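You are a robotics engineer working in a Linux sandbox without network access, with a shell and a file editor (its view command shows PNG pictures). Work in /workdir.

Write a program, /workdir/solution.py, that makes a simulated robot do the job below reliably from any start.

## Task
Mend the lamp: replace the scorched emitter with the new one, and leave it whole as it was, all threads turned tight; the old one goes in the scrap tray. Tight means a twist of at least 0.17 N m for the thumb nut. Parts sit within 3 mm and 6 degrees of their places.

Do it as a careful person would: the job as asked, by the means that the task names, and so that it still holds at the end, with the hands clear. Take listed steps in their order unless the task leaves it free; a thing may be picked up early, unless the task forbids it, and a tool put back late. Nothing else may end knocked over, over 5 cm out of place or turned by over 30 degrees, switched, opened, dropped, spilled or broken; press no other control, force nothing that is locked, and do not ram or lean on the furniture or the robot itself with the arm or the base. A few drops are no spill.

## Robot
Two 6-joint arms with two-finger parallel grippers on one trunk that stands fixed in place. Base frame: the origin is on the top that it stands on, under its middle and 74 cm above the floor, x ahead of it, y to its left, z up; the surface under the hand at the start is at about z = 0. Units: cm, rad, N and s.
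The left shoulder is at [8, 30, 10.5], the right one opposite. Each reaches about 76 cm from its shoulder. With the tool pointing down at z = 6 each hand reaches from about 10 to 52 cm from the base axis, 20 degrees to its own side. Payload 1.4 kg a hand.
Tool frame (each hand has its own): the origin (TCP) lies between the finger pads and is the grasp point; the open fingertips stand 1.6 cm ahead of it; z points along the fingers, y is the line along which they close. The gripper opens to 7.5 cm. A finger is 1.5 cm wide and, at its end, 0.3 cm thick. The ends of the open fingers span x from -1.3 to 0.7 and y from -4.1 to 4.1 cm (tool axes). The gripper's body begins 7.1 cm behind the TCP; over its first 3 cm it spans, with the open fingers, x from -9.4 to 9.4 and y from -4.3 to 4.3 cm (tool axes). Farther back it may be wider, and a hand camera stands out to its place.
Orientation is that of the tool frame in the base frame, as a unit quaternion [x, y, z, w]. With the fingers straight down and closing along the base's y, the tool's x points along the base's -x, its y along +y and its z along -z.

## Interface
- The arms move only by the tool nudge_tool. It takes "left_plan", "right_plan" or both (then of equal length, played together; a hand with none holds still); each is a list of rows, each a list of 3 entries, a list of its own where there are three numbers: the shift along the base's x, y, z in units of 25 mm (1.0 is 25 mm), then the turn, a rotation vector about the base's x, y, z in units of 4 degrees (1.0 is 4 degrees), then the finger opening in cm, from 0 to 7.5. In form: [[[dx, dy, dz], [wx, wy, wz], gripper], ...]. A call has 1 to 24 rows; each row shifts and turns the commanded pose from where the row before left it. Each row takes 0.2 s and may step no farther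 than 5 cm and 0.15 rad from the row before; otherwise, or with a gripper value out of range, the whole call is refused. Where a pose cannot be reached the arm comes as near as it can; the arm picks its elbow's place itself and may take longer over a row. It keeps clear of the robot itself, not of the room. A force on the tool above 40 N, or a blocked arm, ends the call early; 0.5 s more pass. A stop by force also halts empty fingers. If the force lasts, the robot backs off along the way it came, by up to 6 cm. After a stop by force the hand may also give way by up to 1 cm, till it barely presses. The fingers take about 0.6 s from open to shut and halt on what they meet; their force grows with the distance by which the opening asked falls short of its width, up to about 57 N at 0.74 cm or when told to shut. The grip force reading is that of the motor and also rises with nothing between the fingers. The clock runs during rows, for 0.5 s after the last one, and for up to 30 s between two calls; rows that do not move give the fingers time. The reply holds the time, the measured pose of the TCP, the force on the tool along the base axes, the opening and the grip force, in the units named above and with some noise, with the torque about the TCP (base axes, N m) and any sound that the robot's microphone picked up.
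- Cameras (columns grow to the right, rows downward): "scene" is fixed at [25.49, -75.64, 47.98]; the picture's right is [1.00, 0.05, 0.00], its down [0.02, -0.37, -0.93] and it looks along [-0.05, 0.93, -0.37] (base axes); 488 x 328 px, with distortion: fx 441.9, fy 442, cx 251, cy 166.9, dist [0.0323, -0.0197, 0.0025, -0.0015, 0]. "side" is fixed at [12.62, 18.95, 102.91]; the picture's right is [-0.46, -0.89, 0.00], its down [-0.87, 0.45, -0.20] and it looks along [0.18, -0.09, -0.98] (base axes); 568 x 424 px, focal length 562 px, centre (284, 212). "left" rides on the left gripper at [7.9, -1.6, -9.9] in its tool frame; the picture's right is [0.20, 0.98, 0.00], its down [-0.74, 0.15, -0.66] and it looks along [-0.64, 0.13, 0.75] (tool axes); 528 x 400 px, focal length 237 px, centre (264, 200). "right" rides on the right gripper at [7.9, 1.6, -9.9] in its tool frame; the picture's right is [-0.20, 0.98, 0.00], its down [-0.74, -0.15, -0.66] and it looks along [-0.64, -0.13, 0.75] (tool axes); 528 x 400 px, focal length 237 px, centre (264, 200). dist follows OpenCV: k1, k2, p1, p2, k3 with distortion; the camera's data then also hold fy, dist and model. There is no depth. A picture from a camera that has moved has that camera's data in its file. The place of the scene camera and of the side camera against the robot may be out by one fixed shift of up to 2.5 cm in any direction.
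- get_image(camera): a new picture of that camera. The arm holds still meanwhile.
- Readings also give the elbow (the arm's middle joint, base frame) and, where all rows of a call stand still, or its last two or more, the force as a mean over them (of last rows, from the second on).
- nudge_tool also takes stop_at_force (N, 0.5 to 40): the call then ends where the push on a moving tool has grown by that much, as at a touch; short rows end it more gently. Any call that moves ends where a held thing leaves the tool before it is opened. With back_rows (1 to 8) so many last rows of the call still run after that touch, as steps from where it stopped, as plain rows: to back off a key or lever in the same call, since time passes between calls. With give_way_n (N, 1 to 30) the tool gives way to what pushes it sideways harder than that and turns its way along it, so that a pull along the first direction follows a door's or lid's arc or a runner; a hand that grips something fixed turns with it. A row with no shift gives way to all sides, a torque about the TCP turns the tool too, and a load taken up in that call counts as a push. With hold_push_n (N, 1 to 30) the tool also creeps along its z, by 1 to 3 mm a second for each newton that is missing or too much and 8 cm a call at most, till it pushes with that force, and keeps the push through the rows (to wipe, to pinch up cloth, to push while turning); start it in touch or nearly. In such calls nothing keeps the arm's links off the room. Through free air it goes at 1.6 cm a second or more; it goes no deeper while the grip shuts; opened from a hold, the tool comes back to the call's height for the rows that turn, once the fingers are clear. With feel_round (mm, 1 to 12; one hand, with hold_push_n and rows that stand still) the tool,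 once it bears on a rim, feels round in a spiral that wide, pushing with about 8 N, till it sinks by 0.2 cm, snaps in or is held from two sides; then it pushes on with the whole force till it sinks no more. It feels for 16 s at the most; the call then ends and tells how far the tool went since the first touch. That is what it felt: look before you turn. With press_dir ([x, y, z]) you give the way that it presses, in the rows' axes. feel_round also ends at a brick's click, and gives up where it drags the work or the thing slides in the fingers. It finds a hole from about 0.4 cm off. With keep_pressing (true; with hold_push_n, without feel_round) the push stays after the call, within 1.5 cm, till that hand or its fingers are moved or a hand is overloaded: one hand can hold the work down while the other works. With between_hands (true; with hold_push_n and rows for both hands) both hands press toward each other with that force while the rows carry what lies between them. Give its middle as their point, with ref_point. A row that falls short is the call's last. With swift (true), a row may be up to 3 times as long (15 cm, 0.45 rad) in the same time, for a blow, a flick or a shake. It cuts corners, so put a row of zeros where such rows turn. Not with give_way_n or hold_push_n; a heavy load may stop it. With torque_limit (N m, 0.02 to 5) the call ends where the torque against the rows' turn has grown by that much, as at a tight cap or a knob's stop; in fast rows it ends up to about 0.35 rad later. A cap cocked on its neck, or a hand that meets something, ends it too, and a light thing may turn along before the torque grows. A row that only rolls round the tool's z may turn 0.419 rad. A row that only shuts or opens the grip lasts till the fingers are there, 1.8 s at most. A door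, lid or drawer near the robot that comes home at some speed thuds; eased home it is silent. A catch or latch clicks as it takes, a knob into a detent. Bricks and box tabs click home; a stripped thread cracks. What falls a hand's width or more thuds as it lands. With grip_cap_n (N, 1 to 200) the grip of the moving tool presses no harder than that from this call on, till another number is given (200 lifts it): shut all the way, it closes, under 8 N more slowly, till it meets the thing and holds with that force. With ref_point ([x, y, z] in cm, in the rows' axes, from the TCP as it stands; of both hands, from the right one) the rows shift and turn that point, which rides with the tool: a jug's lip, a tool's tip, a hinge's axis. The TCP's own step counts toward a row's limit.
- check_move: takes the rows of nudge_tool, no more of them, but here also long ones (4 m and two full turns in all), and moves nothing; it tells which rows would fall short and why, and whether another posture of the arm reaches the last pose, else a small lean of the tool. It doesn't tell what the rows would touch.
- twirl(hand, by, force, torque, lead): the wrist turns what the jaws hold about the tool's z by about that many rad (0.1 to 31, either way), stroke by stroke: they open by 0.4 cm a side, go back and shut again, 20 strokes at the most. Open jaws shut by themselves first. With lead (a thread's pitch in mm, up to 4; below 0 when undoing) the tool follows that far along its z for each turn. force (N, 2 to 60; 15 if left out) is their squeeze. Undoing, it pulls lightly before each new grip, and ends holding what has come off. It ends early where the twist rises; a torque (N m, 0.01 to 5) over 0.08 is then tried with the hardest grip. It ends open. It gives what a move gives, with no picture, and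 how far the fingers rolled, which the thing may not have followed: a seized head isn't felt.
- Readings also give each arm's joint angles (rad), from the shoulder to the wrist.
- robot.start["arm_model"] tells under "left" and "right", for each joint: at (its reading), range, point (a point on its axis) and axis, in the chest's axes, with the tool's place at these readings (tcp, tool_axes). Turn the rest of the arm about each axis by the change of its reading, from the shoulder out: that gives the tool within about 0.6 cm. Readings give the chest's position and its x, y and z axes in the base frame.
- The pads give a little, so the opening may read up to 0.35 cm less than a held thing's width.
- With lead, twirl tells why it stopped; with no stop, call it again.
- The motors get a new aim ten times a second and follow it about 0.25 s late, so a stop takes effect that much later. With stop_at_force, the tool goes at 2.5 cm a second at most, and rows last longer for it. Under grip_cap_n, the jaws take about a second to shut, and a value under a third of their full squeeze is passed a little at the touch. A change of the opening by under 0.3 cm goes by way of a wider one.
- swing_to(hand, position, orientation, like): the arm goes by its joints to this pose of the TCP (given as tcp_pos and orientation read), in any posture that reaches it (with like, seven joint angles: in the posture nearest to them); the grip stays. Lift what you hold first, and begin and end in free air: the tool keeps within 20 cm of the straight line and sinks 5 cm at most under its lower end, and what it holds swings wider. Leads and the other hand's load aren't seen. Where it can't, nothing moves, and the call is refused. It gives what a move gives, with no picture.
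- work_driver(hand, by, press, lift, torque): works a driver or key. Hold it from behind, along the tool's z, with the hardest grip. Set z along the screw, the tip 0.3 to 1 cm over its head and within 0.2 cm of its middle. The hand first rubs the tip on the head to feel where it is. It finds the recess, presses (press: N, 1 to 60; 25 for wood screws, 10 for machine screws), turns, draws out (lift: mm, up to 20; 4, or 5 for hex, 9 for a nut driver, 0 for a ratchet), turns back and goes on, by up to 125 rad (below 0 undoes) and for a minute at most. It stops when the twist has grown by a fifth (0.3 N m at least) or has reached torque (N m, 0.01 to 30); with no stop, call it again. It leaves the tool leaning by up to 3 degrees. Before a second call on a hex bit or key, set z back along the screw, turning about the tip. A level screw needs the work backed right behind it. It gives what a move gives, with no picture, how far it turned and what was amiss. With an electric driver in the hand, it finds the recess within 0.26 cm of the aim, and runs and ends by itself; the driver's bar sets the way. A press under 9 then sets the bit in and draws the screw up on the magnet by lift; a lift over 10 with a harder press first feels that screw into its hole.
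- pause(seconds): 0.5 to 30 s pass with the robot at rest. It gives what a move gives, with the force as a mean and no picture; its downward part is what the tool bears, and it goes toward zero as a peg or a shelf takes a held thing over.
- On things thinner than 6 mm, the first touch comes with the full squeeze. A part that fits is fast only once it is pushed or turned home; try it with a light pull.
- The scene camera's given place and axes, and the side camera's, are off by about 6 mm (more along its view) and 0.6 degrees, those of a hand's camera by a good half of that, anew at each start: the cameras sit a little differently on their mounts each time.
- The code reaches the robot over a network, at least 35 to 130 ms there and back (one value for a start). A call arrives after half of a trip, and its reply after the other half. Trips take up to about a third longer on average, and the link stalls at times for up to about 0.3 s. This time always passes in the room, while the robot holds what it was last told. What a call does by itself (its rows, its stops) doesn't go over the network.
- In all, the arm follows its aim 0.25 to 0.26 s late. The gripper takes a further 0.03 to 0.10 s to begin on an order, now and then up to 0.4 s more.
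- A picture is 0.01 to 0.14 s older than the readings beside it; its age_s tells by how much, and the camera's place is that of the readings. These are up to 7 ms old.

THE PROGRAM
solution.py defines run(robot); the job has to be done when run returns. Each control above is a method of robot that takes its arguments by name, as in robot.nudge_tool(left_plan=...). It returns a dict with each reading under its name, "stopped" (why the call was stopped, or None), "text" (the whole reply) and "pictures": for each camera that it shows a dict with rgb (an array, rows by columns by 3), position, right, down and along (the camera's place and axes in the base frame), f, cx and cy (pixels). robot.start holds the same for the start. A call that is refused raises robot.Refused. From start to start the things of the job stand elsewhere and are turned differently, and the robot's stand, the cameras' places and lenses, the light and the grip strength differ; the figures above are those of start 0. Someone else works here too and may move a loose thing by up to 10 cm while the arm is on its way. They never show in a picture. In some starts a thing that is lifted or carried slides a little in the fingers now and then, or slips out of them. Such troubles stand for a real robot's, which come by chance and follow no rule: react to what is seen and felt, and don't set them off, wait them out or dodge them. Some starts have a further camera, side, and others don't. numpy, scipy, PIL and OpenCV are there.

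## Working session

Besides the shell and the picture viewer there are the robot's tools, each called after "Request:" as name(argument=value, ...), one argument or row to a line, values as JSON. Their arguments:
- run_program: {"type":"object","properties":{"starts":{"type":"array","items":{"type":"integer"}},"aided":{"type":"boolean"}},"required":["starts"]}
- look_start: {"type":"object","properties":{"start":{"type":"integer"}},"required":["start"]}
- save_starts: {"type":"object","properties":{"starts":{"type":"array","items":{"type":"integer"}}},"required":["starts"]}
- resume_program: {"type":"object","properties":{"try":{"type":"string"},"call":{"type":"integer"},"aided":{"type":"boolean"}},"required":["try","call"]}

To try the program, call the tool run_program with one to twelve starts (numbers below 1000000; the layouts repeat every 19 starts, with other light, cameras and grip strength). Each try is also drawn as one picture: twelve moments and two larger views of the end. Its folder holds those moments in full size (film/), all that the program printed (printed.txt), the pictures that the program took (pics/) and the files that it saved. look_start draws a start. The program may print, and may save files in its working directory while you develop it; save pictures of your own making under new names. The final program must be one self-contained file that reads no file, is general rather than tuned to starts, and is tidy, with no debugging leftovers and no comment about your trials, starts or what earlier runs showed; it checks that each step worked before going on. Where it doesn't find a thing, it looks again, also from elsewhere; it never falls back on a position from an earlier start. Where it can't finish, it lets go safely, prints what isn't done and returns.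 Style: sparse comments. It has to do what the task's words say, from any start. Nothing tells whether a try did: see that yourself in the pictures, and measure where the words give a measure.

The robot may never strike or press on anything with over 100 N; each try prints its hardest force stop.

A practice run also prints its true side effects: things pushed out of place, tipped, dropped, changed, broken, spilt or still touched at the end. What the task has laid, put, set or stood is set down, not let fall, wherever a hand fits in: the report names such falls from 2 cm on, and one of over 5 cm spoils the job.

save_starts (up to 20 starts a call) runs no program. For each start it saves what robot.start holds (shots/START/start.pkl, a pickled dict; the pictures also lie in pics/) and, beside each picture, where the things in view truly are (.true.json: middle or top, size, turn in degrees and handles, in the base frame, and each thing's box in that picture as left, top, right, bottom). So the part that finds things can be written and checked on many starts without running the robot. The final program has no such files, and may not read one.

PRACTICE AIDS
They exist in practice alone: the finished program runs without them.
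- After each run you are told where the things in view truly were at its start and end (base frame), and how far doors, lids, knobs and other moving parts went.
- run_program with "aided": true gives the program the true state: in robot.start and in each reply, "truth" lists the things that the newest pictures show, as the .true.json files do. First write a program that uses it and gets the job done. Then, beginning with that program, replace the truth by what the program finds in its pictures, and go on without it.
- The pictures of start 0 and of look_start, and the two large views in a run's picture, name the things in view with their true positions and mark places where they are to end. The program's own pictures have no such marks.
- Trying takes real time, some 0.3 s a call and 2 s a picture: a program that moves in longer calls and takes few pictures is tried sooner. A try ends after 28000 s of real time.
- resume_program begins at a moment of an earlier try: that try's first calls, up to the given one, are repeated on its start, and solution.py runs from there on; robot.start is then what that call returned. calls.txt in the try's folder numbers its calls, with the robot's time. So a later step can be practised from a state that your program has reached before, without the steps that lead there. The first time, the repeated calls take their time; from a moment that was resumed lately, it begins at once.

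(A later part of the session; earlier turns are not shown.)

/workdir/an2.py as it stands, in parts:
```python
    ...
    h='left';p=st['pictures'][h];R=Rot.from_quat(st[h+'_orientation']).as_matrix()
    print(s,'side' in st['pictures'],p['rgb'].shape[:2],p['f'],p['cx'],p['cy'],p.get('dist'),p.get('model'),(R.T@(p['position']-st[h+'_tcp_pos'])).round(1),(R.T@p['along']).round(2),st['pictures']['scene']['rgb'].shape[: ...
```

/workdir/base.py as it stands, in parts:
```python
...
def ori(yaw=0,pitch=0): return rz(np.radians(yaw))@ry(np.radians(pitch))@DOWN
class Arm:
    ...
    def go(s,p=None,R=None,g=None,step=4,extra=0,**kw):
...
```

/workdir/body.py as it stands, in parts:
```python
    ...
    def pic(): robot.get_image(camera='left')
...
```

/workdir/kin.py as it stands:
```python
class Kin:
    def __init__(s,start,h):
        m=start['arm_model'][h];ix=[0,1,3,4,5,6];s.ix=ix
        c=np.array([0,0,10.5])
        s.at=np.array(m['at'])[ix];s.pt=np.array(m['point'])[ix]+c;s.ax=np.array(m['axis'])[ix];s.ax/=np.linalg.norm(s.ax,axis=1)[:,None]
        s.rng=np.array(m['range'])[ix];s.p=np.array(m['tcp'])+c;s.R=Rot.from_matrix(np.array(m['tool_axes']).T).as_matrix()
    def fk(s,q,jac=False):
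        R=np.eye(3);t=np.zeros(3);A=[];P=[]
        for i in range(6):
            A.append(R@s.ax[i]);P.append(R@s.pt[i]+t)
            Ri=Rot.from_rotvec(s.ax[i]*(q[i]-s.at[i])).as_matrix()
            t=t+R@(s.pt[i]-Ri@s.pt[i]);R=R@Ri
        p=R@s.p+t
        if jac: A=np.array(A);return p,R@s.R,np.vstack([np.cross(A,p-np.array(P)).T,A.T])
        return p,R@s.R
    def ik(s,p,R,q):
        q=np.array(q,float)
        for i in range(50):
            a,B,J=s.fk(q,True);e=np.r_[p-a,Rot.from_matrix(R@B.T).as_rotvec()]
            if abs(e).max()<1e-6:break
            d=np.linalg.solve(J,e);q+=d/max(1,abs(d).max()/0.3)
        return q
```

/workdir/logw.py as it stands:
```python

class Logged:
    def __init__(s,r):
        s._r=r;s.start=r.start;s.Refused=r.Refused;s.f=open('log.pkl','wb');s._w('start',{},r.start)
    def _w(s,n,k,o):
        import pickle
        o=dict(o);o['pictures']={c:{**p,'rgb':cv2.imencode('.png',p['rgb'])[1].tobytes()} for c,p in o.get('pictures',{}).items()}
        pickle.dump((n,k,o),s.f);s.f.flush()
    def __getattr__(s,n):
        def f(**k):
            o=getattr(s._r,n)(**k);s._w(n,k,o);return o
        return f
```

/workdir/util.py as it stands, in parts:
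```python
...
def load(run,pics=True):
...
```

View /workdir/pics/c.png

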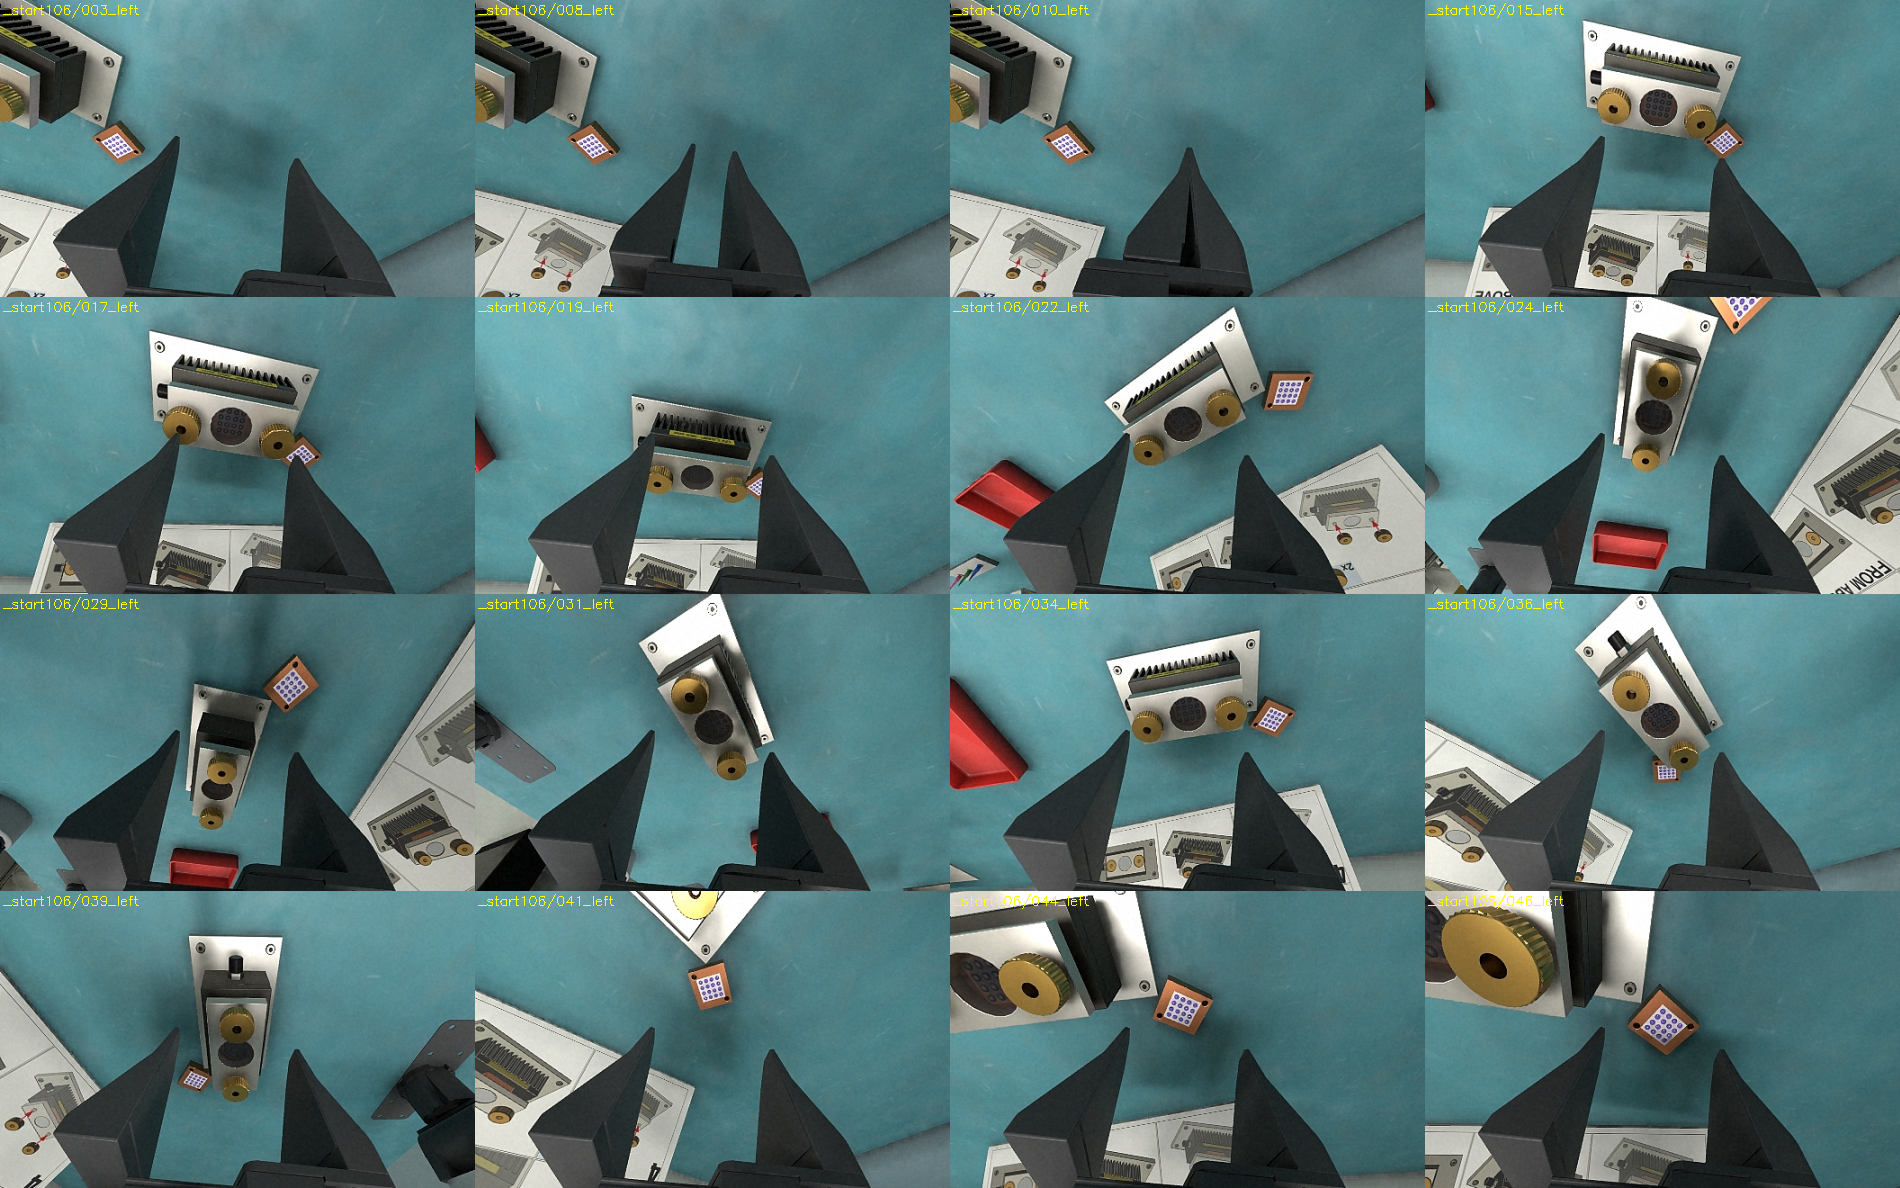

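```bash
mkdir -p /workdir/src; cd /workdir/src; cat > a_geom.py <<'E'
"""Replaces the scorched emitter of the UV lamp. Lengths in cm, angles in rad, poses as 4x4 matrices."""
import itertools

import cv2
import numpy as np
from scipy.spatial import ConvexHull
from scipy.spatial.transform import Rotation

DEG = np.pi / 180
X, Y, Z = np.eye(3)


# ---------------------------------------------------------------- geometry

def rot(vector):
    return cv2.Rodrigues(np.asarray(vector, float))[0]


def rotvec(R):
    return Rotation.from_matrix(R).as_rotvec()


def pose(p=(0, 0, 0), R=np.eye(3)):
    T = np.eye(4)
    T[:3, :3], T[:3, 3] = R, p
    return T


def flat(x, y, z=0.0, yaw=0.0):
    return pose((x, y, z), rot(yaw * Z))


def inv(T):
    return pose(-T[:3, :3].T @ T[:3, 3], T[:3, :3].T)


def apply(T, points):
    return np.asarray(points, float) @ T[:3, :3].T + T[:3, 3]


def step(twist):
    return pose(twist[:3], rot(twist[3:]))


def twist_of(T):
    return np.r_[T[:3, 3], rotvec(T[:3, :3])]


def raised(T, height):
    return pose(height * Z) @ T


def yaw_of(T):
    return np.arctan2(T[1, 0], T[0, 0])


def tilt_of(T):
    return np.arccos(np.clip(T[2, 2], -1, 1))


def wrap(angle):
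    return (angle + np.pi) % (2 * np.pi) - np.pi


def unit(v):
    return v / np.maximum(np.linalg.norm(v, axis=-1, keepdims=True), 1e-9)


def norm(v):
    return np.linalg.norm(v, axis=-1)


def corners(low, high):
    return np.array(list(itertools.product(*zip(low, high))), float)


class Solid:
    """A convex body."""

    def __init__(self, points):
        self.points = np.asarray(points, float)
        planes = np.unique(ConvexHull(self.points).equations.round(6), axis=0)
        self.normals, self.offsets = planes[:, :3], planes[:, 3]

    def distance(self, points):
        return (points @ self.normals.T + self.offsets).max(axis=-1)

    def hides(self, eye, points, margin):
        a = points @ self.normals.T + self.offsets - margin
        b = eye @ self.normals.T + self.offsets - margin
        t = a / np.where(abs(a - b) < 1e-9, 1e-9, a - b)
        enter = np.where(a > 0, np.where(b > 0, 9, t), 0).max(axis=1)
        leave = np.where((b > 0) & (a <= 0), t, 1).min(axis=1)
        return enter < leave
E
cat > b_vision.py <<'E'


# ---------------------------------------------------------------- edge models

class Model:
    """Edges, round outlines and the solids that may hide them."""

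    def __init__(self):
        self.edges = np.zeros((0, 7))  # point, tangent, weight
        self.rounds = np.zeros((0, 8))  # point on the axis, axis, signed radius, weight
        self.solids = []

    def line(self, a, b, n, weight=1.0):
        a, b = np.array(a, float), np.array(b, float)
        points = a + ((np.arange(n) + 0.7) / (n + 0.4))[:, None] * (b - a)
        self.edges = np.vstack([self.edges, np.c_[points, np.tile(np.r_[unit(b - a), weight], (n, 1))]])
        return self

    def rectangle(self, hx, hy, z, nx, ny, weight=1.0):
        for s in (-1, 1):
            self.line((-hx, s * hy, z), (hx, s * hy, z), nx, weight)
            self.line((s * hx, -hy, z), (s * hx, hy, z), ny, weight)
        return self

    def uprights(self, hx, hy, z0, z1, n, weight=1.0):
        for x, y in itertools.product((-hx, hx), (-hy, hy)):
            self.line((x, y, z0), (x, y, z1), n, weight)
        return self

    def circle(self, x, y, z, radius, n, weight=1.0):
        a = np.arange(n) * 2 * np.pi / n
        c, s, one = np.cos(a), np.sin(a), np.ones(n)
        self.edges = np.vstack([self.edges, np.c_[x + radius * c, y + radius * s, z * one, -s, c, 0 * one, weight * one]])
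        return self

    def block(self, hx, hy, z0, z1):
        self.solids.append(Solid(corners((-hx, -hy, z0), (hx, hy, z1))))
        return self

    def rod(self, a, b, radius, n, weight=1.0):
        a, b = np.array(a, float), np.array(b, float)
        axis = unit(b - a)
        points = a + ((np.arange(n) + 0.5) / max(n, 1))[:, None] * (b - a)
        for r in (-radius, radius):
            self.rounds = np.vstack([self.rounds, np.c_[points, np.tile(np.r_[axis, r, weight], (n, 1))]])
        u = unit(np.cross(axis, X))
        ring = radius * np.array([rot(axis * k * np.pi / 8) @ u for k in range(16)])
        self.solids.append(Solid(np.vstack([a + ring, b + ring])))
        return self

    def plus(self, other, T):
        both = Model()
        for kind in ('edges', 'rounds'):
            rows = getattr(other, kind).copy()
            rows[:, :3], rows[:, 3:6] = apply(T, rows[:, :3]), rows[:, 3:6] @ T[:3, :3].T
            setattr(both, kind, np.vstack([getattr(self, kind), rows]))
        both.solids = self.solids + [Solid(apply(T, s.points)) for s in other.solids]
        return both

    def samples(self, eye):
        centre, axis, radius = self.rounds[:, :3], self.rounds[:, 3:6], self.rounds[:, 6:7]
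        toward = eye - centre
        toward -= axis * (toward * axis).sum(axis=1, keepdims=True)
        sine = np.clip(abs(radius) / norm(toward)[:, None], 0, 0.9)
        rim = centre + abs(radius) * sine * unit(toward) + radius * np.sqrt(1 - sine ** 2) * np.cross(axis, unit(toward))
        return np.vstack([self.edges, np.c_[rim, axis, self.rounds[:, 7]]])


class Fit:
    def __init__(self, T, score=0.0, support=0.0, count=0, cov=np.eye(6)):
        self.T, self.score, self.support, self.count, self.cov = T, score, support, count, cov


class Picture:
    """A camera picture. Poses given to it are in the camera's frame: x right, y down, z along."""

    def __init__(self, data):
        self.rgb = np.asarray(data['rgb'], np.float32)
        self.f, self.centre = float(data['f']), np.array([data['cx'], data['cy']]) - 0.5
        if data.get('dist') is not None:
            K = np.array([[self.f, 0, self.centre[0]], [0, self.f, self.centre[1]], [0, 0, 1]])
            self.rgb = cv2.undistort(self.rgb, K, np.asarray(data['dist'], float))
        axes = np.array([data['right'], data['down'], data['along']], float).T
        self.told = pose(data['position'], Rotation.from_matrix(axes).as_matrix())
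        self.size = np.array(self.rgb.shape[1::-1])
        self.soft = cv2.GaussianBlur(self.rgb, (0, 0), 0.7)
        self.gx = cv2.Scharr(self.soft, -1, 1, 0, scale=1 / 32)
        self.gy = cv2.Scharr(self.soft, -1, 0, 1, scale=1 / 32)
        self.blind = np.zeros(self.rgb.shape[:2], np.uint8)

    def project(self, points):
        return self.f * points[..., :2] / np.maximum(points[..., 2:], 0.2) + self.centre

    def rays(self, pixels):
        pixels = np.asarray(pixels, float)
        return np.concatenate([(pixels - self.centre) / self.f, np.ones(pixels.shape[:-1] + (1,))], axis=-1)

    def open_to_view(self, points):
        uv = self.project(points)
        inside = (points[:, 2] > 1) & (uv > 2).all(axis=1) & (uv < self.size - 3).all(axis=1)
        at = np.clip(uv.round().astype(int), 0, self.size - 1)
        return inside & (self.blind[at[:, 1], at[:, 0]] == 0)

    def visible(self, model, T, others=()):
        eye = inv(T)[:3, 3]
        rows = model.samples(eye)
        points = apply(T, rows[:, :3])
        keep = self.open_to_view(points)
        for solid in model.solids:
            keep &= ~solid.hides(eye, rows[:, :3], -0.004)
        for other, place in others:
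            back = inv(place)
            for solid in other.solids:
                keep &= ~solid.hides(back[:3, 3], apply(back, points), 0.08)
        return rows, keep

    def normals(self, rows, T):
        uv = self.project(apply(T, rows[:, :3]))
        along = unit(self.project(apply(T, rows[:, :3] + 0.01 * rows[:, 3:6])) - uv)
        return uv, along[:, ::-1] * (1, -1)

    def strength(self, uv, normal, offsets):
        """How strong an edge that runs across each normal is, at these offsets along it."""
        along = normal[:, ::-1] * (-1, 1)
        gx = gy = 0
        for aside in (-1.0, 0.0, 1.0):
            at = ((uv + aside * along)[:, None] + offsets[None, :, None] * normal[:, None]).astype(np.float32)
            gx = gx + cv2.remap(self.gx, at, None, cv2.INTER_CUBIC) / 3
            gy = gy + cv2.remap(self.gy, at, None, cv2.INTER_CUBIC) / 3
        nx, ny = normal[:, 0, None, None], normal[:, 1, None, None]
        return norm(gx * nx + gy * ny), norm(gy * nx - gx * ny)

    def crossings(self, uv, normal, reach):
        """Offsets and merits of the best few edges near each sample."""
        offsets = np.arange(-reach, reach + 0.01, 0.5)
        across, askew = self.strength(uv, normal, offsets)
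        before, here, after = across[:, :-2], across[:, 1:-1], across[:, 2:]
        merit = edge_merit(here, askew[:, 1:-1]) * ((here > before) & (here >= after))
        where = offsets[1:-1] + 0.25 * (after - before) / np.maximum(2 * here - before - after, 1e-6) * (merit > 0)
        best = np.argsort(-merit, axis=1)[:, :4]
        return np.take_along_axis(where, best, 1), np.take_along_axis(merit, best, 1)

    def jacobian(self, rows, T, normal):
        points = apply(T, rows[:, :3])
        depth = points[:, 2:]
        slope = np.c_[normal, -(normal * points[:, :2]).sum(axis=1, keepdims=True) / depth] * self.f / depth
        slope = slope @ T[:3, :3]
        return np.c_[slope, np.cross(rows[:, :3], slope)]

    def refine(self, model, T, prior, stiffness, others=(), blurs=(2.5, 1.4, 0.8, 0.55)):
        """Pulls the model onto the picture's edges; stiffness is the inverse covariance about the prior pose."""
        for blur in blurs:
            rows, keep = self.visible(model, T, others)
            rows = rows[keep]
            if len(rows) < 8:
                return Fit(T)
            start, normal = self.normals(rows, T)
            where, merit = self.crossings(start, normal, np.ceil(2 + 2 * blur))
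            for _ in range(4):
                moved = ((self.project(apply(T, rows[:, :3])) - start) * normal).sum(axis=1)
                miss = where - moved[:, None]
                belief = merit * np.exp(-0.5 * (miss / blur) ** 2)
                share = belief / (belief.sum(axis=1, keepdims=True) + 0.15) * rows[:, 6:] / blur ** 2
                J = self.jacobian(rows, T, normal)
                away = twist_of(inv(prior) @ T)
                H = J.T @ (J * share.sum(axis=1, keepdims=True)) + stiffness
                T = T @ step(np.linalg.solve(H, J.T @ (share * miss).sum(axis=1) - stiffness @ away))
        hit = (merit * np.exp(-0.5 * (miss / 0.7) ** 2)).max(axis=1) * rows[:, 6]
        support = hit.sum() / rows[:, 6].sum()
        return Fit(T, hit.sum() - 0.3 * rows[:, 6].sum() - 0.25 * away @ stiffness @ away, support, len(rows), np.linalg.inv(H))

    def shifts(self, model, T, reach, others=(), count=3):
        """The model's best places within so many pixels, as poses."""
        rows, keep = self.visible(model, T, others)
        rows = rows[keep][::1 + keep.sum() // 300]
        if len(rows) < 8:
            return [T]
        uv, normal = self.normals(rows, T)
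        span = int(1.5 * reach) + 1
        merit = edge_merit(*self.strength(uv, normal, np.arange(-span, span + 1.0))) * rows[:, 6:]
        grid = np.stack(np.meshgrid(*[np.arange(-reach, reach + 1)] * 2), axis=-1)
        score = merit[np.arange(len(rows)), (grid @ normal.T).round().astype(int) + span].sum(axis=-1).astype(np.float32)
        score = score - cv2.GaussianBlur(score, (0, 0), 3)
        peaks = np.argwhere(score == cv2.dilate(score, np.ones((5, 5), np.uint8)))
        peaks = sorted(peaks, key=lambda p: -score[tuple(p)])[:count]
        middle = apply(T, rows[:, :3].mean(axis=0))
        moved = [unit(self.rays(self.project(middle) + grid[tuple(p)])) * norm(middle) for p in peaks]
        return [pose(m - middle) @ T for m in moved]

    def locate(self, model, prior, stiffness, others=(), reach=12, count=3):
        starts = [prior] + self.shifts(model, prior, reach, others, count)
        return max((self.refine(model, T, prior, stiffness, others) for T in starts), key=lambda fit: fit.score)


def edge_merit(across, askew):
    clean = np.maximum(across - 1.2 * askew - 1.0, 0)
    return clean / (clean + 3.0)


def springs(shift, turn):
    return np.diag(1 / np.r_[np.broadcast_to(shift, 3), np.broadcast_to(turn, 3)] ** 2)
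E
cd ..; cat > dev.py <<'E'
import glob,os
from util import *
for _f in sorted(glob.glob('/workdir/src/*.py')): exec(compile(open(_f).read(),_f,'exec'))
def overlay(pic,items,sc=3,crop=None,pad=15,label=''):
    im=cv2.resize(np.clip(pic.rgb,0,255).astype(np.uint8)[...,::-1],None,fx=sc,fy=sc,interpolation=cv2.INTER_CUBIC);U=[]
    cols=[(0,0,255),(0,255,0),(255,0,255),(0,255,255),(255,255,0)]
    for i,(m,T,*oth) in enumerate(items):
        rows,keep=pic.visible(m,T,*oth);uv=pic.project(apply(T,rows[keep,:3]));U.append(uv)
        for u in uv: cv2.circle(im,tuple(np.round(((u+0.5)*sc-0.5)*16).astype(int)),14,cols[i%5],-1,cv2.LINE_AA,4)
    if crop is not None:
        U=np.vstack(U) if U else np.zeros((0,2))
        if len(crop)==2:
            c=(U.min(0)+U.max(0))/2 if len(U) else pic.size/2
            a=np.clip(c-np.array(crop)/2,0,pic.size-np.array(crop)).astype(int);crop=[*a,*(a+crop)]
        im=im[int(crop[1]*sc):int(crop[1]*sc)+int((crop[3]-crop[1])*sc),int(crop[0]*sc):int(crop[0]*sc)+int((crop[2]-crop[0])*sc)].copy()
    cv2.putText(im,label,(3,14),0,0.5,(0,255,255),1)
    return im
def sheet(ims,cols,name='/workdir/pics/o.png'):
    ims=list(ims)
    while len(ims)%cols: ims.append(ims[0]*0)
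    cv2.imwrite(name,np.vstack([np.hstack(ims[i:i+cols]) for i in range(0,len(ims),cols)]))
E
cat > z1.py <<'E'
from dev import *
L=load(6);P=[Picture(o['pictures']['left']) for n,k,o in L[1:] if n=='get_image']
sheet([overlay(P[6],[],4,[160,95,340,245]),overlay(P[14],[],4,[170,40,350,190]),overlay(P[0],[],4,[0,0,180,150]),overlay(P[17],[],4,[140,50,320,200])],2)
E
python3 z1.py
```

```text
(no output)
```

View /workdir/pics/o.png

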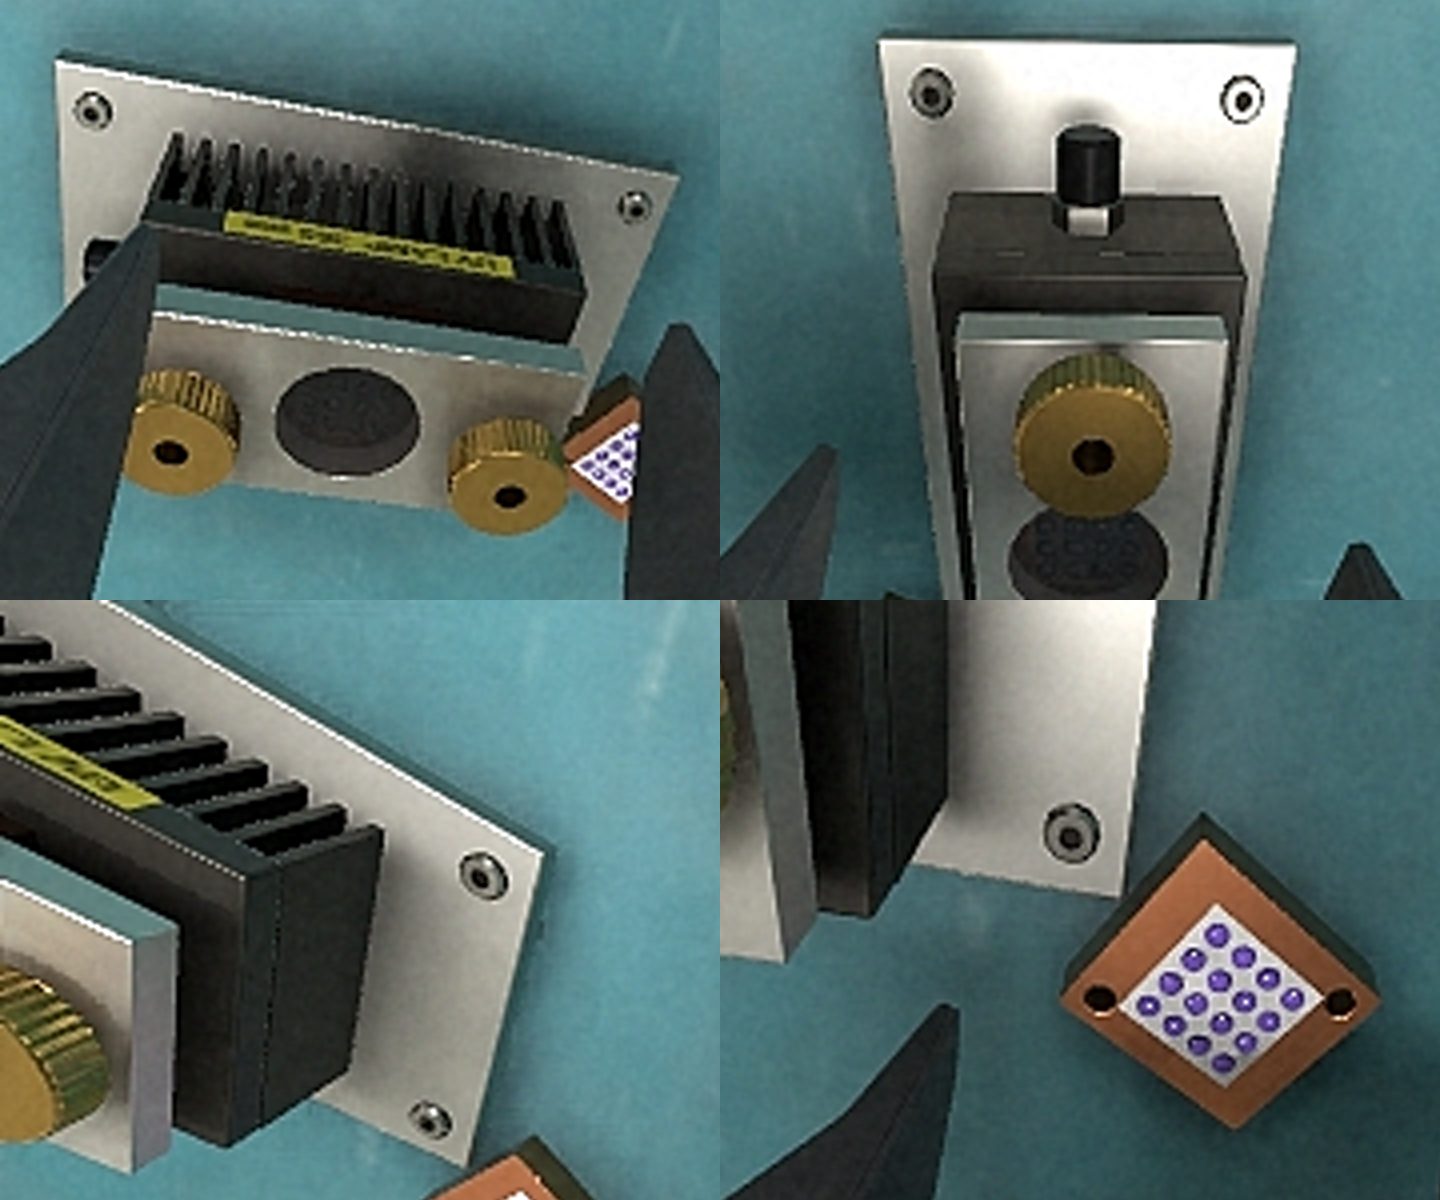

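```bash
cd /workdir; cat > z2.py <<'E'
from dev import *
from scipy.optimize import least_squares
L=load(6);P=[Picture(o['pictures']['left']) for n,k,o in L[1:] if n=='get_image']
names='px py pz cx cy cz sx sy ly l0 l1'.split();x0=[4,7,.4,3,6,.6,2.6,4.8,3,4.1,4.9]
obs={6:((160,95),(0,0),[('-px,-py,pz',55,60),('-px,py,pz',680,176),('-cx,-cy,cz',92,112),('-cx,cy,cz',635,208),('-sx,sy,5',585,293),('-sx,sy,pz',567,201),('-sx,-sy,pz',173,130),('-2.2,4.6,7.2',586,376),('0,-3.4,8.7',170,452),('0,3.4,8.7',509,496),('0,0,7.2',348,423),('-sx,-ly,l0',226,211),('-sx,-ly,l1',223,229),('-sx,ly,l0',511,259),('-sx,ly,l1',516,278)]),
14:((170,40),(720,0),[('px,-py,pz',878,39),('-px,-py,pz',1296,44),('cx,-cy,cz',931,95),('-cx,-cy,cz',1242,101),('sx,-sy,pz',950,193),('-sx,-sy,pz',1222,197),('sx,-sy,5',934,277),('-sx,-sy,5',1245,277),('2.2,-4.6,7.2',957,340),('-2.2,-4.6,7.2',1227,339),('0,-3.4,8.7',1092,456)]),
0:((0,0),(0,600),[('-px,py,pz',545,853),('px,py,pz',467,1166),('-cx,cy,cz',481,877),('cx,cy,cz',428,1120),('-sx,sy,5',247,877),('sx,sy,5',229,1147),('-sx,sy,pz',384,828),('-2.2,4.6,7.2',132,940),('2.2,4.6,7.2',133,1173),('-sx,ly,l0',160,805),('-sx,ly,l1',137,809)])}
W=flat(33.8,19.5)
def res(x):
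    d=dict(zip(names,x));r=[]
    for j,(i,(o,off,pts)) in enumerate(obs.items()):
        T=inv(P[i].told)@W@step(x[len(names)+6*j:][:6])
        for e,u,v in pts: r+=list(P[i].project(apply(T,eval(e,d)))-((np.array([u,v])-off+.5)/4-.5+o))
    return r
s=least_squares(res,np.r_[x0,np.zeros(18)]);print(dict(zip(names,s.x.round(2).tolist())),s.x[len(names):].reshape(3,6),np.std(s.fun),abs(s.fun).max())
E
python3 z2.py
```

```text
{'px': 3.94, 'py': 7.46, 'pz': 0.93, 'cx': 2.99, 'cy': 6.58, 'cz': 1.16, 'sx': 2.78, 'sy': 4.75, 'ly': 3.13, 'l0': 4.24, 'l1': 4.82} [[-0.396 -0.646 -0.174 -0.022  0.019 -0.002]
 [-0.055 -0.822 -0.212 -0.048 -0.005  0.005]
 [-0.101  0.111 -0.096  0.006  0.004 -0.   ]] 0.3581700565874428 1.1578973868323033
```

```bash
cd /workdir; cat > z1.py <<'E'
from dev import *
L=load(6);P=[Picture(o['pictures']['left']) for n,k,o in L[1:] if n=='get_image']
print([o['left_finger_gap'] for n,k,o in L[1:10] if n!='get_image'])
for p in P: p.rgb=255*np.clip((p.rgb-15)/130,0,1)**0.8
sheet([np.hstack([overlay(P[0],[],2.5,[50,140,460,400]),overlay(P[2],[],2.5,[140,140,400,400])])],1)
E
python3 z1.py; python3 - <<'E'
import cv2,numpy as np,pickle
a=pickle.load(open('/workdir/shots/3/start.pkl','rb'))['pictures']['scene']['rgb'][60:280,260:488,::-1]
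b=pickle.load(open('/workdir/shots/6/start.pkl','rb'))['pictures']['scene']['rgb'][108:328,270:488,::-1]
im=np.hstack([a,b]);im=(255*np.clip((im-10.)/140,0,1)**.8).astype(np.uint8)
cv2.imwrite('/workdir/pics/b.png',cv2.resize(im,None,fx=2.5,fy=2.5,interpolation=cv2.INTER_CUBIC))
E
```

```text
[7.49, 7.49, 5.0, 2.42, 0.0]
```

View /workdir/pics/o.png

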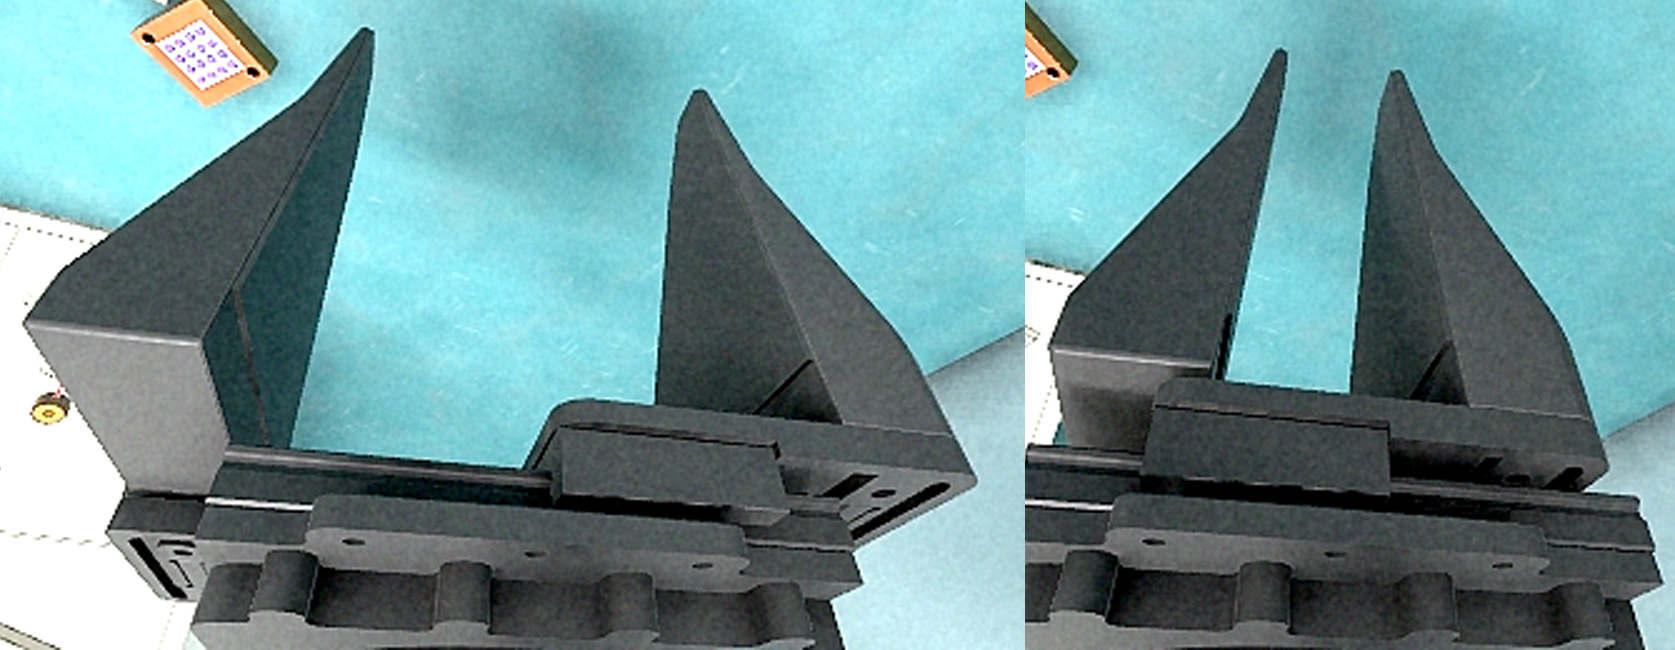

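View /workdir/pics/b.png

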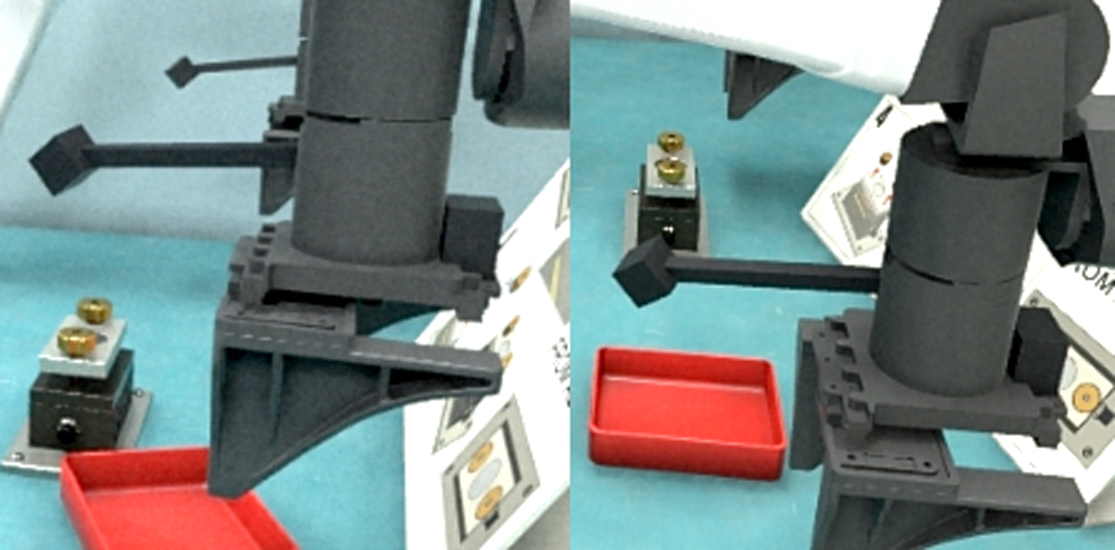

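```bash
cd /workdir; cat >> dev.py <<'E'
def tool_of(o,h): return pose(o[h+'_tcp_pos'],Rotation.from_quat(o[h+'_orientation']).as_matrix())
def bundle(build,par,sig,views,blurs=(2,1.5,1,1,.7,.7,.5,.5,.5)):
    """views: dicts with pic,T,prior,K,arg,others"""
    names=list(par);x=np.array([par[n] for n in names],float);x0=x.copy();S=np.diag([1/sig.get(n,sig['*'])**2 for n in names])
    for blur in blurs:
        A=S.copy();b=-S@(x-x0);keepv=[];cache={}
        for v in views:
            arg=v.get('arg')
            if arg not in cache: cache[arg]=[build(dict(zip(names,x+d)),arg) for d in np.vstack([0*x,1e-3*np.eye(len(x))])]
            ms=cache[arg];pic=v['pic']
            f=pic.refine(ms[0],v['T'],v['prior'],v['K'],v.get('others',()),(blur,));T=v['T']=f.T;v['fit']=f
            rows,keep=pic.visible(ms[0],T,v.get('others',()));rows=rows[keep]
            if len(rows)<8 or f.support<v.get('min',0.1): continue
            uv,n=pic.normals(rows,T);where,merit=pic.crossings(uv,n,np.ceil(2+2*blur))
            bel=merit*np.exp(-.5*(where/blur)**2);sh=bel/(bel.sum(1,keepdims=True)+.15)*rows[:,6:]/blur**2
            w=sh.sum(1,keepdims=True);r=(sh*where).sum(1)
            J=pic.jacobian(rows,T,n);eye=inv(T)[:3,3]
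            G=np.array([((pic.project(apply(T,m.samples(eye)[keep,:3]))-uv)*n).sum(1)/1e-3 for m in ms[1:]]).T
            H=np.linalg.inv(J.T@(J*w)+v['K']);C=G.T@(J*w)
            A+=G.T@(G*w)-C@H@C.T;b+=G.T@r-C@H@(J.T@r-v['K']@twist_of(inv(v['prior'])@T));keepv.append((v,H@C.T))
        d=np.linalg.solve(A,b);x+=d
        for v,M in keepv: v['T']=v['T']@step(-M@d)
    sd=np.sqrt(np.diag(np.linalg.inv(A)))
    print(' '.join(f'{n}={a:.3f}({s:.3f})' for n,a,s in zip(names,x,sd)))
    return dict(zip(names,x))
def nominal(h):
    s=1 if h=='left' else -1
    return pose((7.9,-1.65*s,-10.0),Rotation.from_matrix(np.array([[.2*s,.98,0],[-.74,.152*s,-.657],[-.642,.132*s,.754]]).T).as_matrix())
E
cat > z3.py <<'E'
from dev import *
from scipy.optimize import least_squares
L=load(6);P=[Picture(o['pictures']['left']) for n,k,o in L[1:] if n=='get_image']
M=[]
for s in list(range(19))+list(range(100,120)):
    st=pickle.load(open(f'shots/{s}/start.pkl','rb'))
    for h in('left','right'): M.append(twist_of(inv(nominal(h))@inv(tool_of(st,h))@Picture(st['pictures'][h]).told))
M=np.array(M);print(M[::2].mean(0),M[::2].std(0),M[1::2].mean(0))
C=inv(tool_of(L[0][2],'left'))@Picture(L[0][2]['pictures']['left']).told
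def a(u,v): return (np.array([u,v])+.5)/2.5-.5+[50,140]
def b(u,v): return (np.array([u-1025,v])+.5)/2.5-.5+[140,140]
F={'tipo':[a(358,29),a(706,92),b(1277,49),b(1403,73)],'kink':[a(298,100),a(748,163),b(1240,120),b(1435,147)],'k2':[a(65,268),a(905,345),b(1070,290),b(1563,328)],
'tipi':[a(368,29),a(696,90),b(1286,50),b(1393,71)],'back':[a(372,62),a(679,122),None,b(1378,103)],'in':[a(200,345),a(843,424),b(1212,361),b(1472,405)],'out':[a(25,322),a(955,438),b(1049,346),b(1590,414)]}
def res(x):
    T=inv(C@step(x[:6]));r=list(x[:3]/.3)+list(x[3:6]/.005)
    for i,(k,v) in enumerate(F.items()):
        p=x[6+3*i:][:3]
        for uv,s,g in zip(v,(-1,1,-1,1),(7.49,7.49,2.42,2.42)):
            if uv is not None:r+=list((P[0].project(apply(T,[p[0],s*(p[1]+g/2),p[2]]))-uv)/.6)
    return r
s=least_squares(res,np.zeros(6+3*len(F)));print(s.x[:6],np.std(s.fun));print(dict(zip(F,s.x[6:].reshape(-1,3).round(2).tolist())))
E
python3 z3.py
```

```text
[-0.006 -0.003  0.019 -0.     0.001 -0.002] [0.073 0.066 0.047 0.001 0.001 0.001] [ 0.003 -0.082  0.081 -0.001 -0.002  0.002]
[ 0.074  0.012  0.01  -0.     0.005 -0.005] 3.2281761998097354
{'tipo': [1.07, 0.2, 1.13], 'kink': [0.8, 0.74, -1.06], 'k2': [0.33, 2.7, -4.81], 'tipi': [1.02, 0.0, 1.24], 'back': [0.14, -0.09, 1.19], 'in': [1.04, 0.44, -6.32], 'out': [0.79, 2.41, -6.17]}
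```

```bash
cd /workdir; cat >> z3.py <<'E'
print((s.fun[6:]*.6).round(1))
del F['in'],F['out']
F['inL']=[a(200,345),None,b(1212,361),None];F['inR']=[None,a(843,424),None,b(1472,405)]
F['outL']=[a(25,322),None,b(1049,346),None];F['outR']=[None,a(955,438),None,b(1590,414)];F['cR']=[None,a(976,482),None,b(1610,470)]
F['carR']=[None,a(562,402),None,b(1165,379)]
s=least_squares(res,np.zeros(6+3*len(F)));print(s.x[:6],np.std(s.fun));print(dict(zip(F,s.x[6:].reshape(-1,3).round(2).tolist())))
print((s.fun[6:]*.6).round(1))
E
python3 z3.py | tail -n +4
```

```text
[-0.2 -0.3  0.4 -0.  -0.3  0.4 -0.8 -0.2  1.3 -2.   0.7  2.3 -0.8 -1.  -1.   1.   4.5 -4.3  0.5  5.2 -1.1 -3.8  1.8  5.3  0.   0.2  0.4 -0.2 -0.3  0.3 -0.6 -0.3 -0.5  1.5  0.2 -1.1 -0.2 -0.6 -2.6
  1.2  0.2 -3.3  0.3  3.9 -1.9 -3.  -0.9  2.7 -0.6 -4.7  0.5  2.7  1.4 -1.8]
[-0.071 -0.011 -0.01  -0.004  0.019  0.007] 2.0153734660243243
{'tipo': [1.27, 0.13, 0.78], 'kink': [0.91, 0.69, -1.22], 'k2': [0.31, 2.73, -4.81], 'tipi': [1.22, -0.07, 0.89], 'back': [0.46, -0.21, 0.71], 'inL': [0.83, 0.53, -6.1], 'inR': [0.82, 0.51, -6.4], 'outL': [0.69, 2.56, -5.97], 'outR': [1.03, 2.06, -6.53], 'cR': [0.64, 2.38, -7.01], 'carR': [0.69, -3.49, -6.34]}
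[-1.5  0.2  0.5 -0.7  0.1  0.7 -1.7 -0.6  0.3 -1.1  0.7  1.2 -0.5 -0.5 -1.3  0.4  3.6 -1.8  0.2  2.4 -1.  -2.4  2.5  3.5 -1.3  0.6  0.5 -0.9  0.   0.6 -1.5 -0.7 -1.2  2.1  0.7 -1.6 -1.3 -0.9  0.
 -0.5 -0.1  0.6  0.1 -1.  -0.1  0.9 -0.1  0.7  0.1 -0.8  0.2 -2.1 -0.2  2.   0.  -0.1 -0.   0.1  0.1 -1.4 -0.1  1.3]
```

```bash
cd /workdir; cat > body.py <<'E'
def run(robot):
    robot=Logged(robot)
    for h,s in (('left',1),('right',-1)):
        a=Arm(robot,h);a.rep=lambda t:None
        a.go([22,s*32,13],ori(-10*s,0))
        for g in (7.5,4.4,2.4,0.5):
            a.go(g=g,extra=2);robot.get_image(camera=h)
E
cat base.py kin.py logw.py body.py > solution.py
```

```text
(no output)
```

Request:
run_program(
  starts=[6,101,3,7],
  aided=true,
)

```text
start 6: the program ran to its end; ended at 15 s after 18 calls; force stops 0; side effects: none; picture: runs/007_start6/film.png
truly, at the start (base frame, cm): new emitter middle [20.3, 7.8, 0.6], turned 89.0 degrees; window frame middle [33.8, 19.5, 6.7], turned -90.0 degrees; thumb nut middle [33.8, 22.9, 7.9], turned -90.0 degrees; thumb nut middle [33.8, 16.1, 7.9], turned -90.0 degrees; scorched emitter middle [33.8, 19.5, 5.6], turned -90.0 degrees; lamp scrap top [34.8, -9.5, 0.4], turned -90.0 degrees; dosing tip middle [40.8, -35.3, 2.6], turned -90.0 degrees; dosing tip middle [40.8, -39.5, 2.6], turned -90.0 degrees; check valve middle [30.8, -34.5, 1.5], turned -90.0 degrees; tip board middle [40.8, -39.5, 0.9], turned -90.0 degrees; check valve middle [31.4, -39.5, 1.5], turned -90.0 degrees; dosing tip middle [40.8, -43.7, 2.6], turned -90.0 degrees; check valve middle [30.8, -44.5, 1.5], turned -90.0 degrees; scrap tray middle [34.8, -9.5, 1.5], turned -90.0 degrees; leaflet middle [62.1, 6.9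, 13.3], turned -74.0 degrees; leaflet middle [62.7, -62.5, 13.3], turned -90.0 degrees
truly, at the end (base frame, cm): new emitter middle [20.3, 7.8, 0.6], turned 89.0 degrees; window frame middle [33.8, 19.5, 6.7], turned -90.0 degrees; thumb nut middle [33.8, 22.9, 7.9], turned -90.0 degrees; thumb nut middle [33.8, 16.1, 7.9], turned -90.0 degrees; scorched emitter middle [33.8, 19.5, 5.6], turned -90.0 degrees; lamp scrap top [34.8, -9.5, 0.4], turned -90.0 degrees; check valve middle [30.8, -34.5, 1.5], turned -90.0 degrees; check valve middle [31.4, -39.5, 1.5], turned -90.0 degrees; check valve middle [30.8, -44.5, 1.5], turned -90.0 degrees; dosing tip middle [40.8, -39.5, 2.6], turned -90.0 degrees; tip board middle [40.8, -39.5, 0.9], turned -90.0 degrees; dosing tip middle [40.8, -43.7, 2.6], turned -90.0 degrees; scrap tray middle [34.8, -9.5, 1.5], turned -90.0 degrees

start 101: the program ran to its end; ended at 15 s after 18 calls; force stops 0; side effects: none; picture: runs/007_start101/film.png
truly, at the start (base frame, cm): new emitter middle [20.3, 7.8, 0.6], turned 89.0 degrees; window frame middle [33.8, 19.5, 6.7], turned -90.0 degrees; thumb nut middle [33.8, 22.9, 7.9], turned -90.0 degrees; thumb nut middle [33.8, 16.1, 7.9], turned -90.0 degrees; scorched emitter middle [33.8, 19.5, 5.6], turned -90.0 degrees; lamp scrap top [34.8, -9.5, 0.4], turned -90.0 degrees; dosing tip middle [40.8, -35.3, 2.6], turned -90.0 degrees; dosing tip middle [40.8, -39.5, 2.6], turned -90.0 degrees; check valve middle [30.8, -34.5, 1.5], turned -90.0 degrees; tip board middle [40.8, -39.5, 0.9], turned -90.0 degrees; check valve middle [31.4, -39.5, 1.5], turned -90.0 degrees; dosing tip middle [40.8, -43.7, 2.6], turned -90.0 degrees; check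 valve middle [30.8, -44.5, 1.5], turned -90.0 degrees; scrap tray middle [34.8, -9.5, 1.5], turned -90.0 degrees; leaflet middle [62.1, 6.9, 13.3], turned -74.0 degrees; leaflet middle [62.7, -62.5, 13.3], turned -90.0 degrees
truly, at the end (base frame, cm): new emitter middle [20.3, 7.8, 0.6], turned 89.0 degrees; window frame middle [33.8, 19.5, 6.7], turned -90.0 degrees; thumb nut middle [33.8, 22.9, 7.9], turned -90.0 degrees; thumb nut middle [33.8, 16.1, 7.9], turned -90.0 degrees; scorched emitter middle [33.8, 19.5, 5.6], turned -90.0 degrees; lamp scrap top [34.8, -9.5, 0.4], turned -90.0 degrees; check valve middle [30.8, -34.5, 1.5], turned -90.0 degrees; check valve middle [31.4, -39.5, 1.5], turned -90.0 degrees; check valve middle [30.8, -44.5, 1.5], turned -90.0 degrees; dosing tip middle [40.8, -35.3, 2.6], turned -90.0 degrees; dosing tip middle [40.8, -39.5, 2.6], turned -90.0 degrees; tip board middle [40.8, -39.5, 0.9], turned -90.0 degrees; dosing tip middle [40.8, -43.7, 2.6], turned -90.0 degrees; scrap tray middle [34.8, -9.5, 1.5], turned -90.0 degrees

start 3: the program ran to its end; ended at 15 s after 18 calls; force stops 0; side effects: none; picture: runs/007_start3/film.png
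truly, at the start (base frame, cm): new emitter middle [13.8, -13.4, 0.6], turned 50.0 degrees; window frame middle [28.8, -5.5, 6.7], turned -90.0 degrees; thumb nut middle [28.8, -2.1, 7.9], turned -90.0 degrees; thumb nut middle [28.8, -8.9, 7.9], turned -90.0 degrees; scorched emitter middle [28.8, -5.5, 5.6], turned -90.0 degrees; lamp scrap top [36.3, -19.2, 0.4], turned 24.0 degrees; scrap tray middle [36.3, -19.2, 1.5], turned 24.0 degrees; leaflet middle [59.7, -5.3, 13.3], turned -94.0 degrees
truly, at the end (base frame, cm): new emitter middle [13.8, -13.4, 0.6], turned 50.0 degrees; window frame middle [28.8, -5.5, 6.7], turned -90.0 degrees; thumb nut middle [28.8, -2.1, 7.9], turned -90.0 degrees; thumb nut middle [28.8, -8.9, 7.9], turned -90.0 degrees; scorched emitter middle [28.8, -5.5, 5.6], turned -90.0 degrees; lamp scrap top [36.3, -19.2, 0.4], turned 24.0 degrees; scrap tray middle [36.3, -19.2, 1.5], turned 24.0 degrees; check valve middle [25.8, -59.5, 1.5], turned -90.0 degrees; dosing tip middle [35.8, -60.3, 2.6], turned -90.0 degrees; dosing tip middle [35.8, -64.5, 2.6], turned -90.0 degrees; tip board middle [35.8, -64.5, 0.9], turned -90.0 degrees

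start 7: the program ran to its end; ended at 16 s after 18 calls; force stops 0; side effects: none; picture: runs/007_start7/film.png
truly, at the start (base frame, cm): new emitter middle [20.3, -13.7, 0.6], turned 155.0 degrees; window frame middle [28.8, -5.5, 6.7], turned -90.0 degrees; thumb nut middle [28.8, -2.1, 7.9], turned -90.0 degrees; thumb nut middle [28.8, -8.9, 7.9], turned -90.0 degrees; scorched emitter middle [28.8, -5.5, 5.6], turned -90.0 degrees; lamp scrap top [30.9, -28.0, 0.4], turned -153.0 degrees; scrap tray middle [30.9, -28.0, 1.5], turned -153.0 degrees; leaflet middle [59.7, -13.1, 13.3], turned -91.0 degrees; dosing tip middle [35.8, -60.3, 2.6], turned -90.0 degrees; check valve middle [25.8, -59.5, 1.5], turned -90.0 degrees; dosing tip middle [35.8, -64.5, 2.6], turned -90.0 degrees; tip board middle [35.8, -64.5, 0.9], turned -90.0 degrees; check valve middle [26.4, -64.5, 1.5], turned -90.0 degrees; check valve middle [25.8, -69.5, 1.5], turned -90.0 degrees
truly, at the end (base frame, cm): new emitter middle [20.3, -13.7, 0.6], turned 155.0 degrees; window frame middle [28.8, -5.5, 6.7], turned -90.0 degrees; thumb nut middle [28.8, -2.1, 7.9], turned -90.0 degrees; thumb nut middle [28.8, -8.9, 7.9], turned -90.0 degrees; scorched emitter middle [28.8, -5.5, 5.6], turned -90.0 degrees; lamp scrap top [30.9, -28.0, 0.4], turned -153.0 degrees; scrap tray middle [30.9, -28.0, 1.5], turned -153.0 degrees; check valve middle [25.8, -59.5, 1.5], turned -90.0 degrees; dosing tip middle [35.8, -60.3, 2.6], turned -90.0 degrees; check valve middle [26.4, -64.5, 1.5], turned -90.0 degrees; dosing tip middle [35.8, -64.5, 2.6], turned -90.0 degrees; tip board middle [35.8, -64.5, 0.9], turned -90.0 degrees; check valve middle [25.8, -69.5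, 1.5], turned -90.0 degrees; leaflet middle [59.7, -13.1, 13.3], turned -91.0 degrees
```

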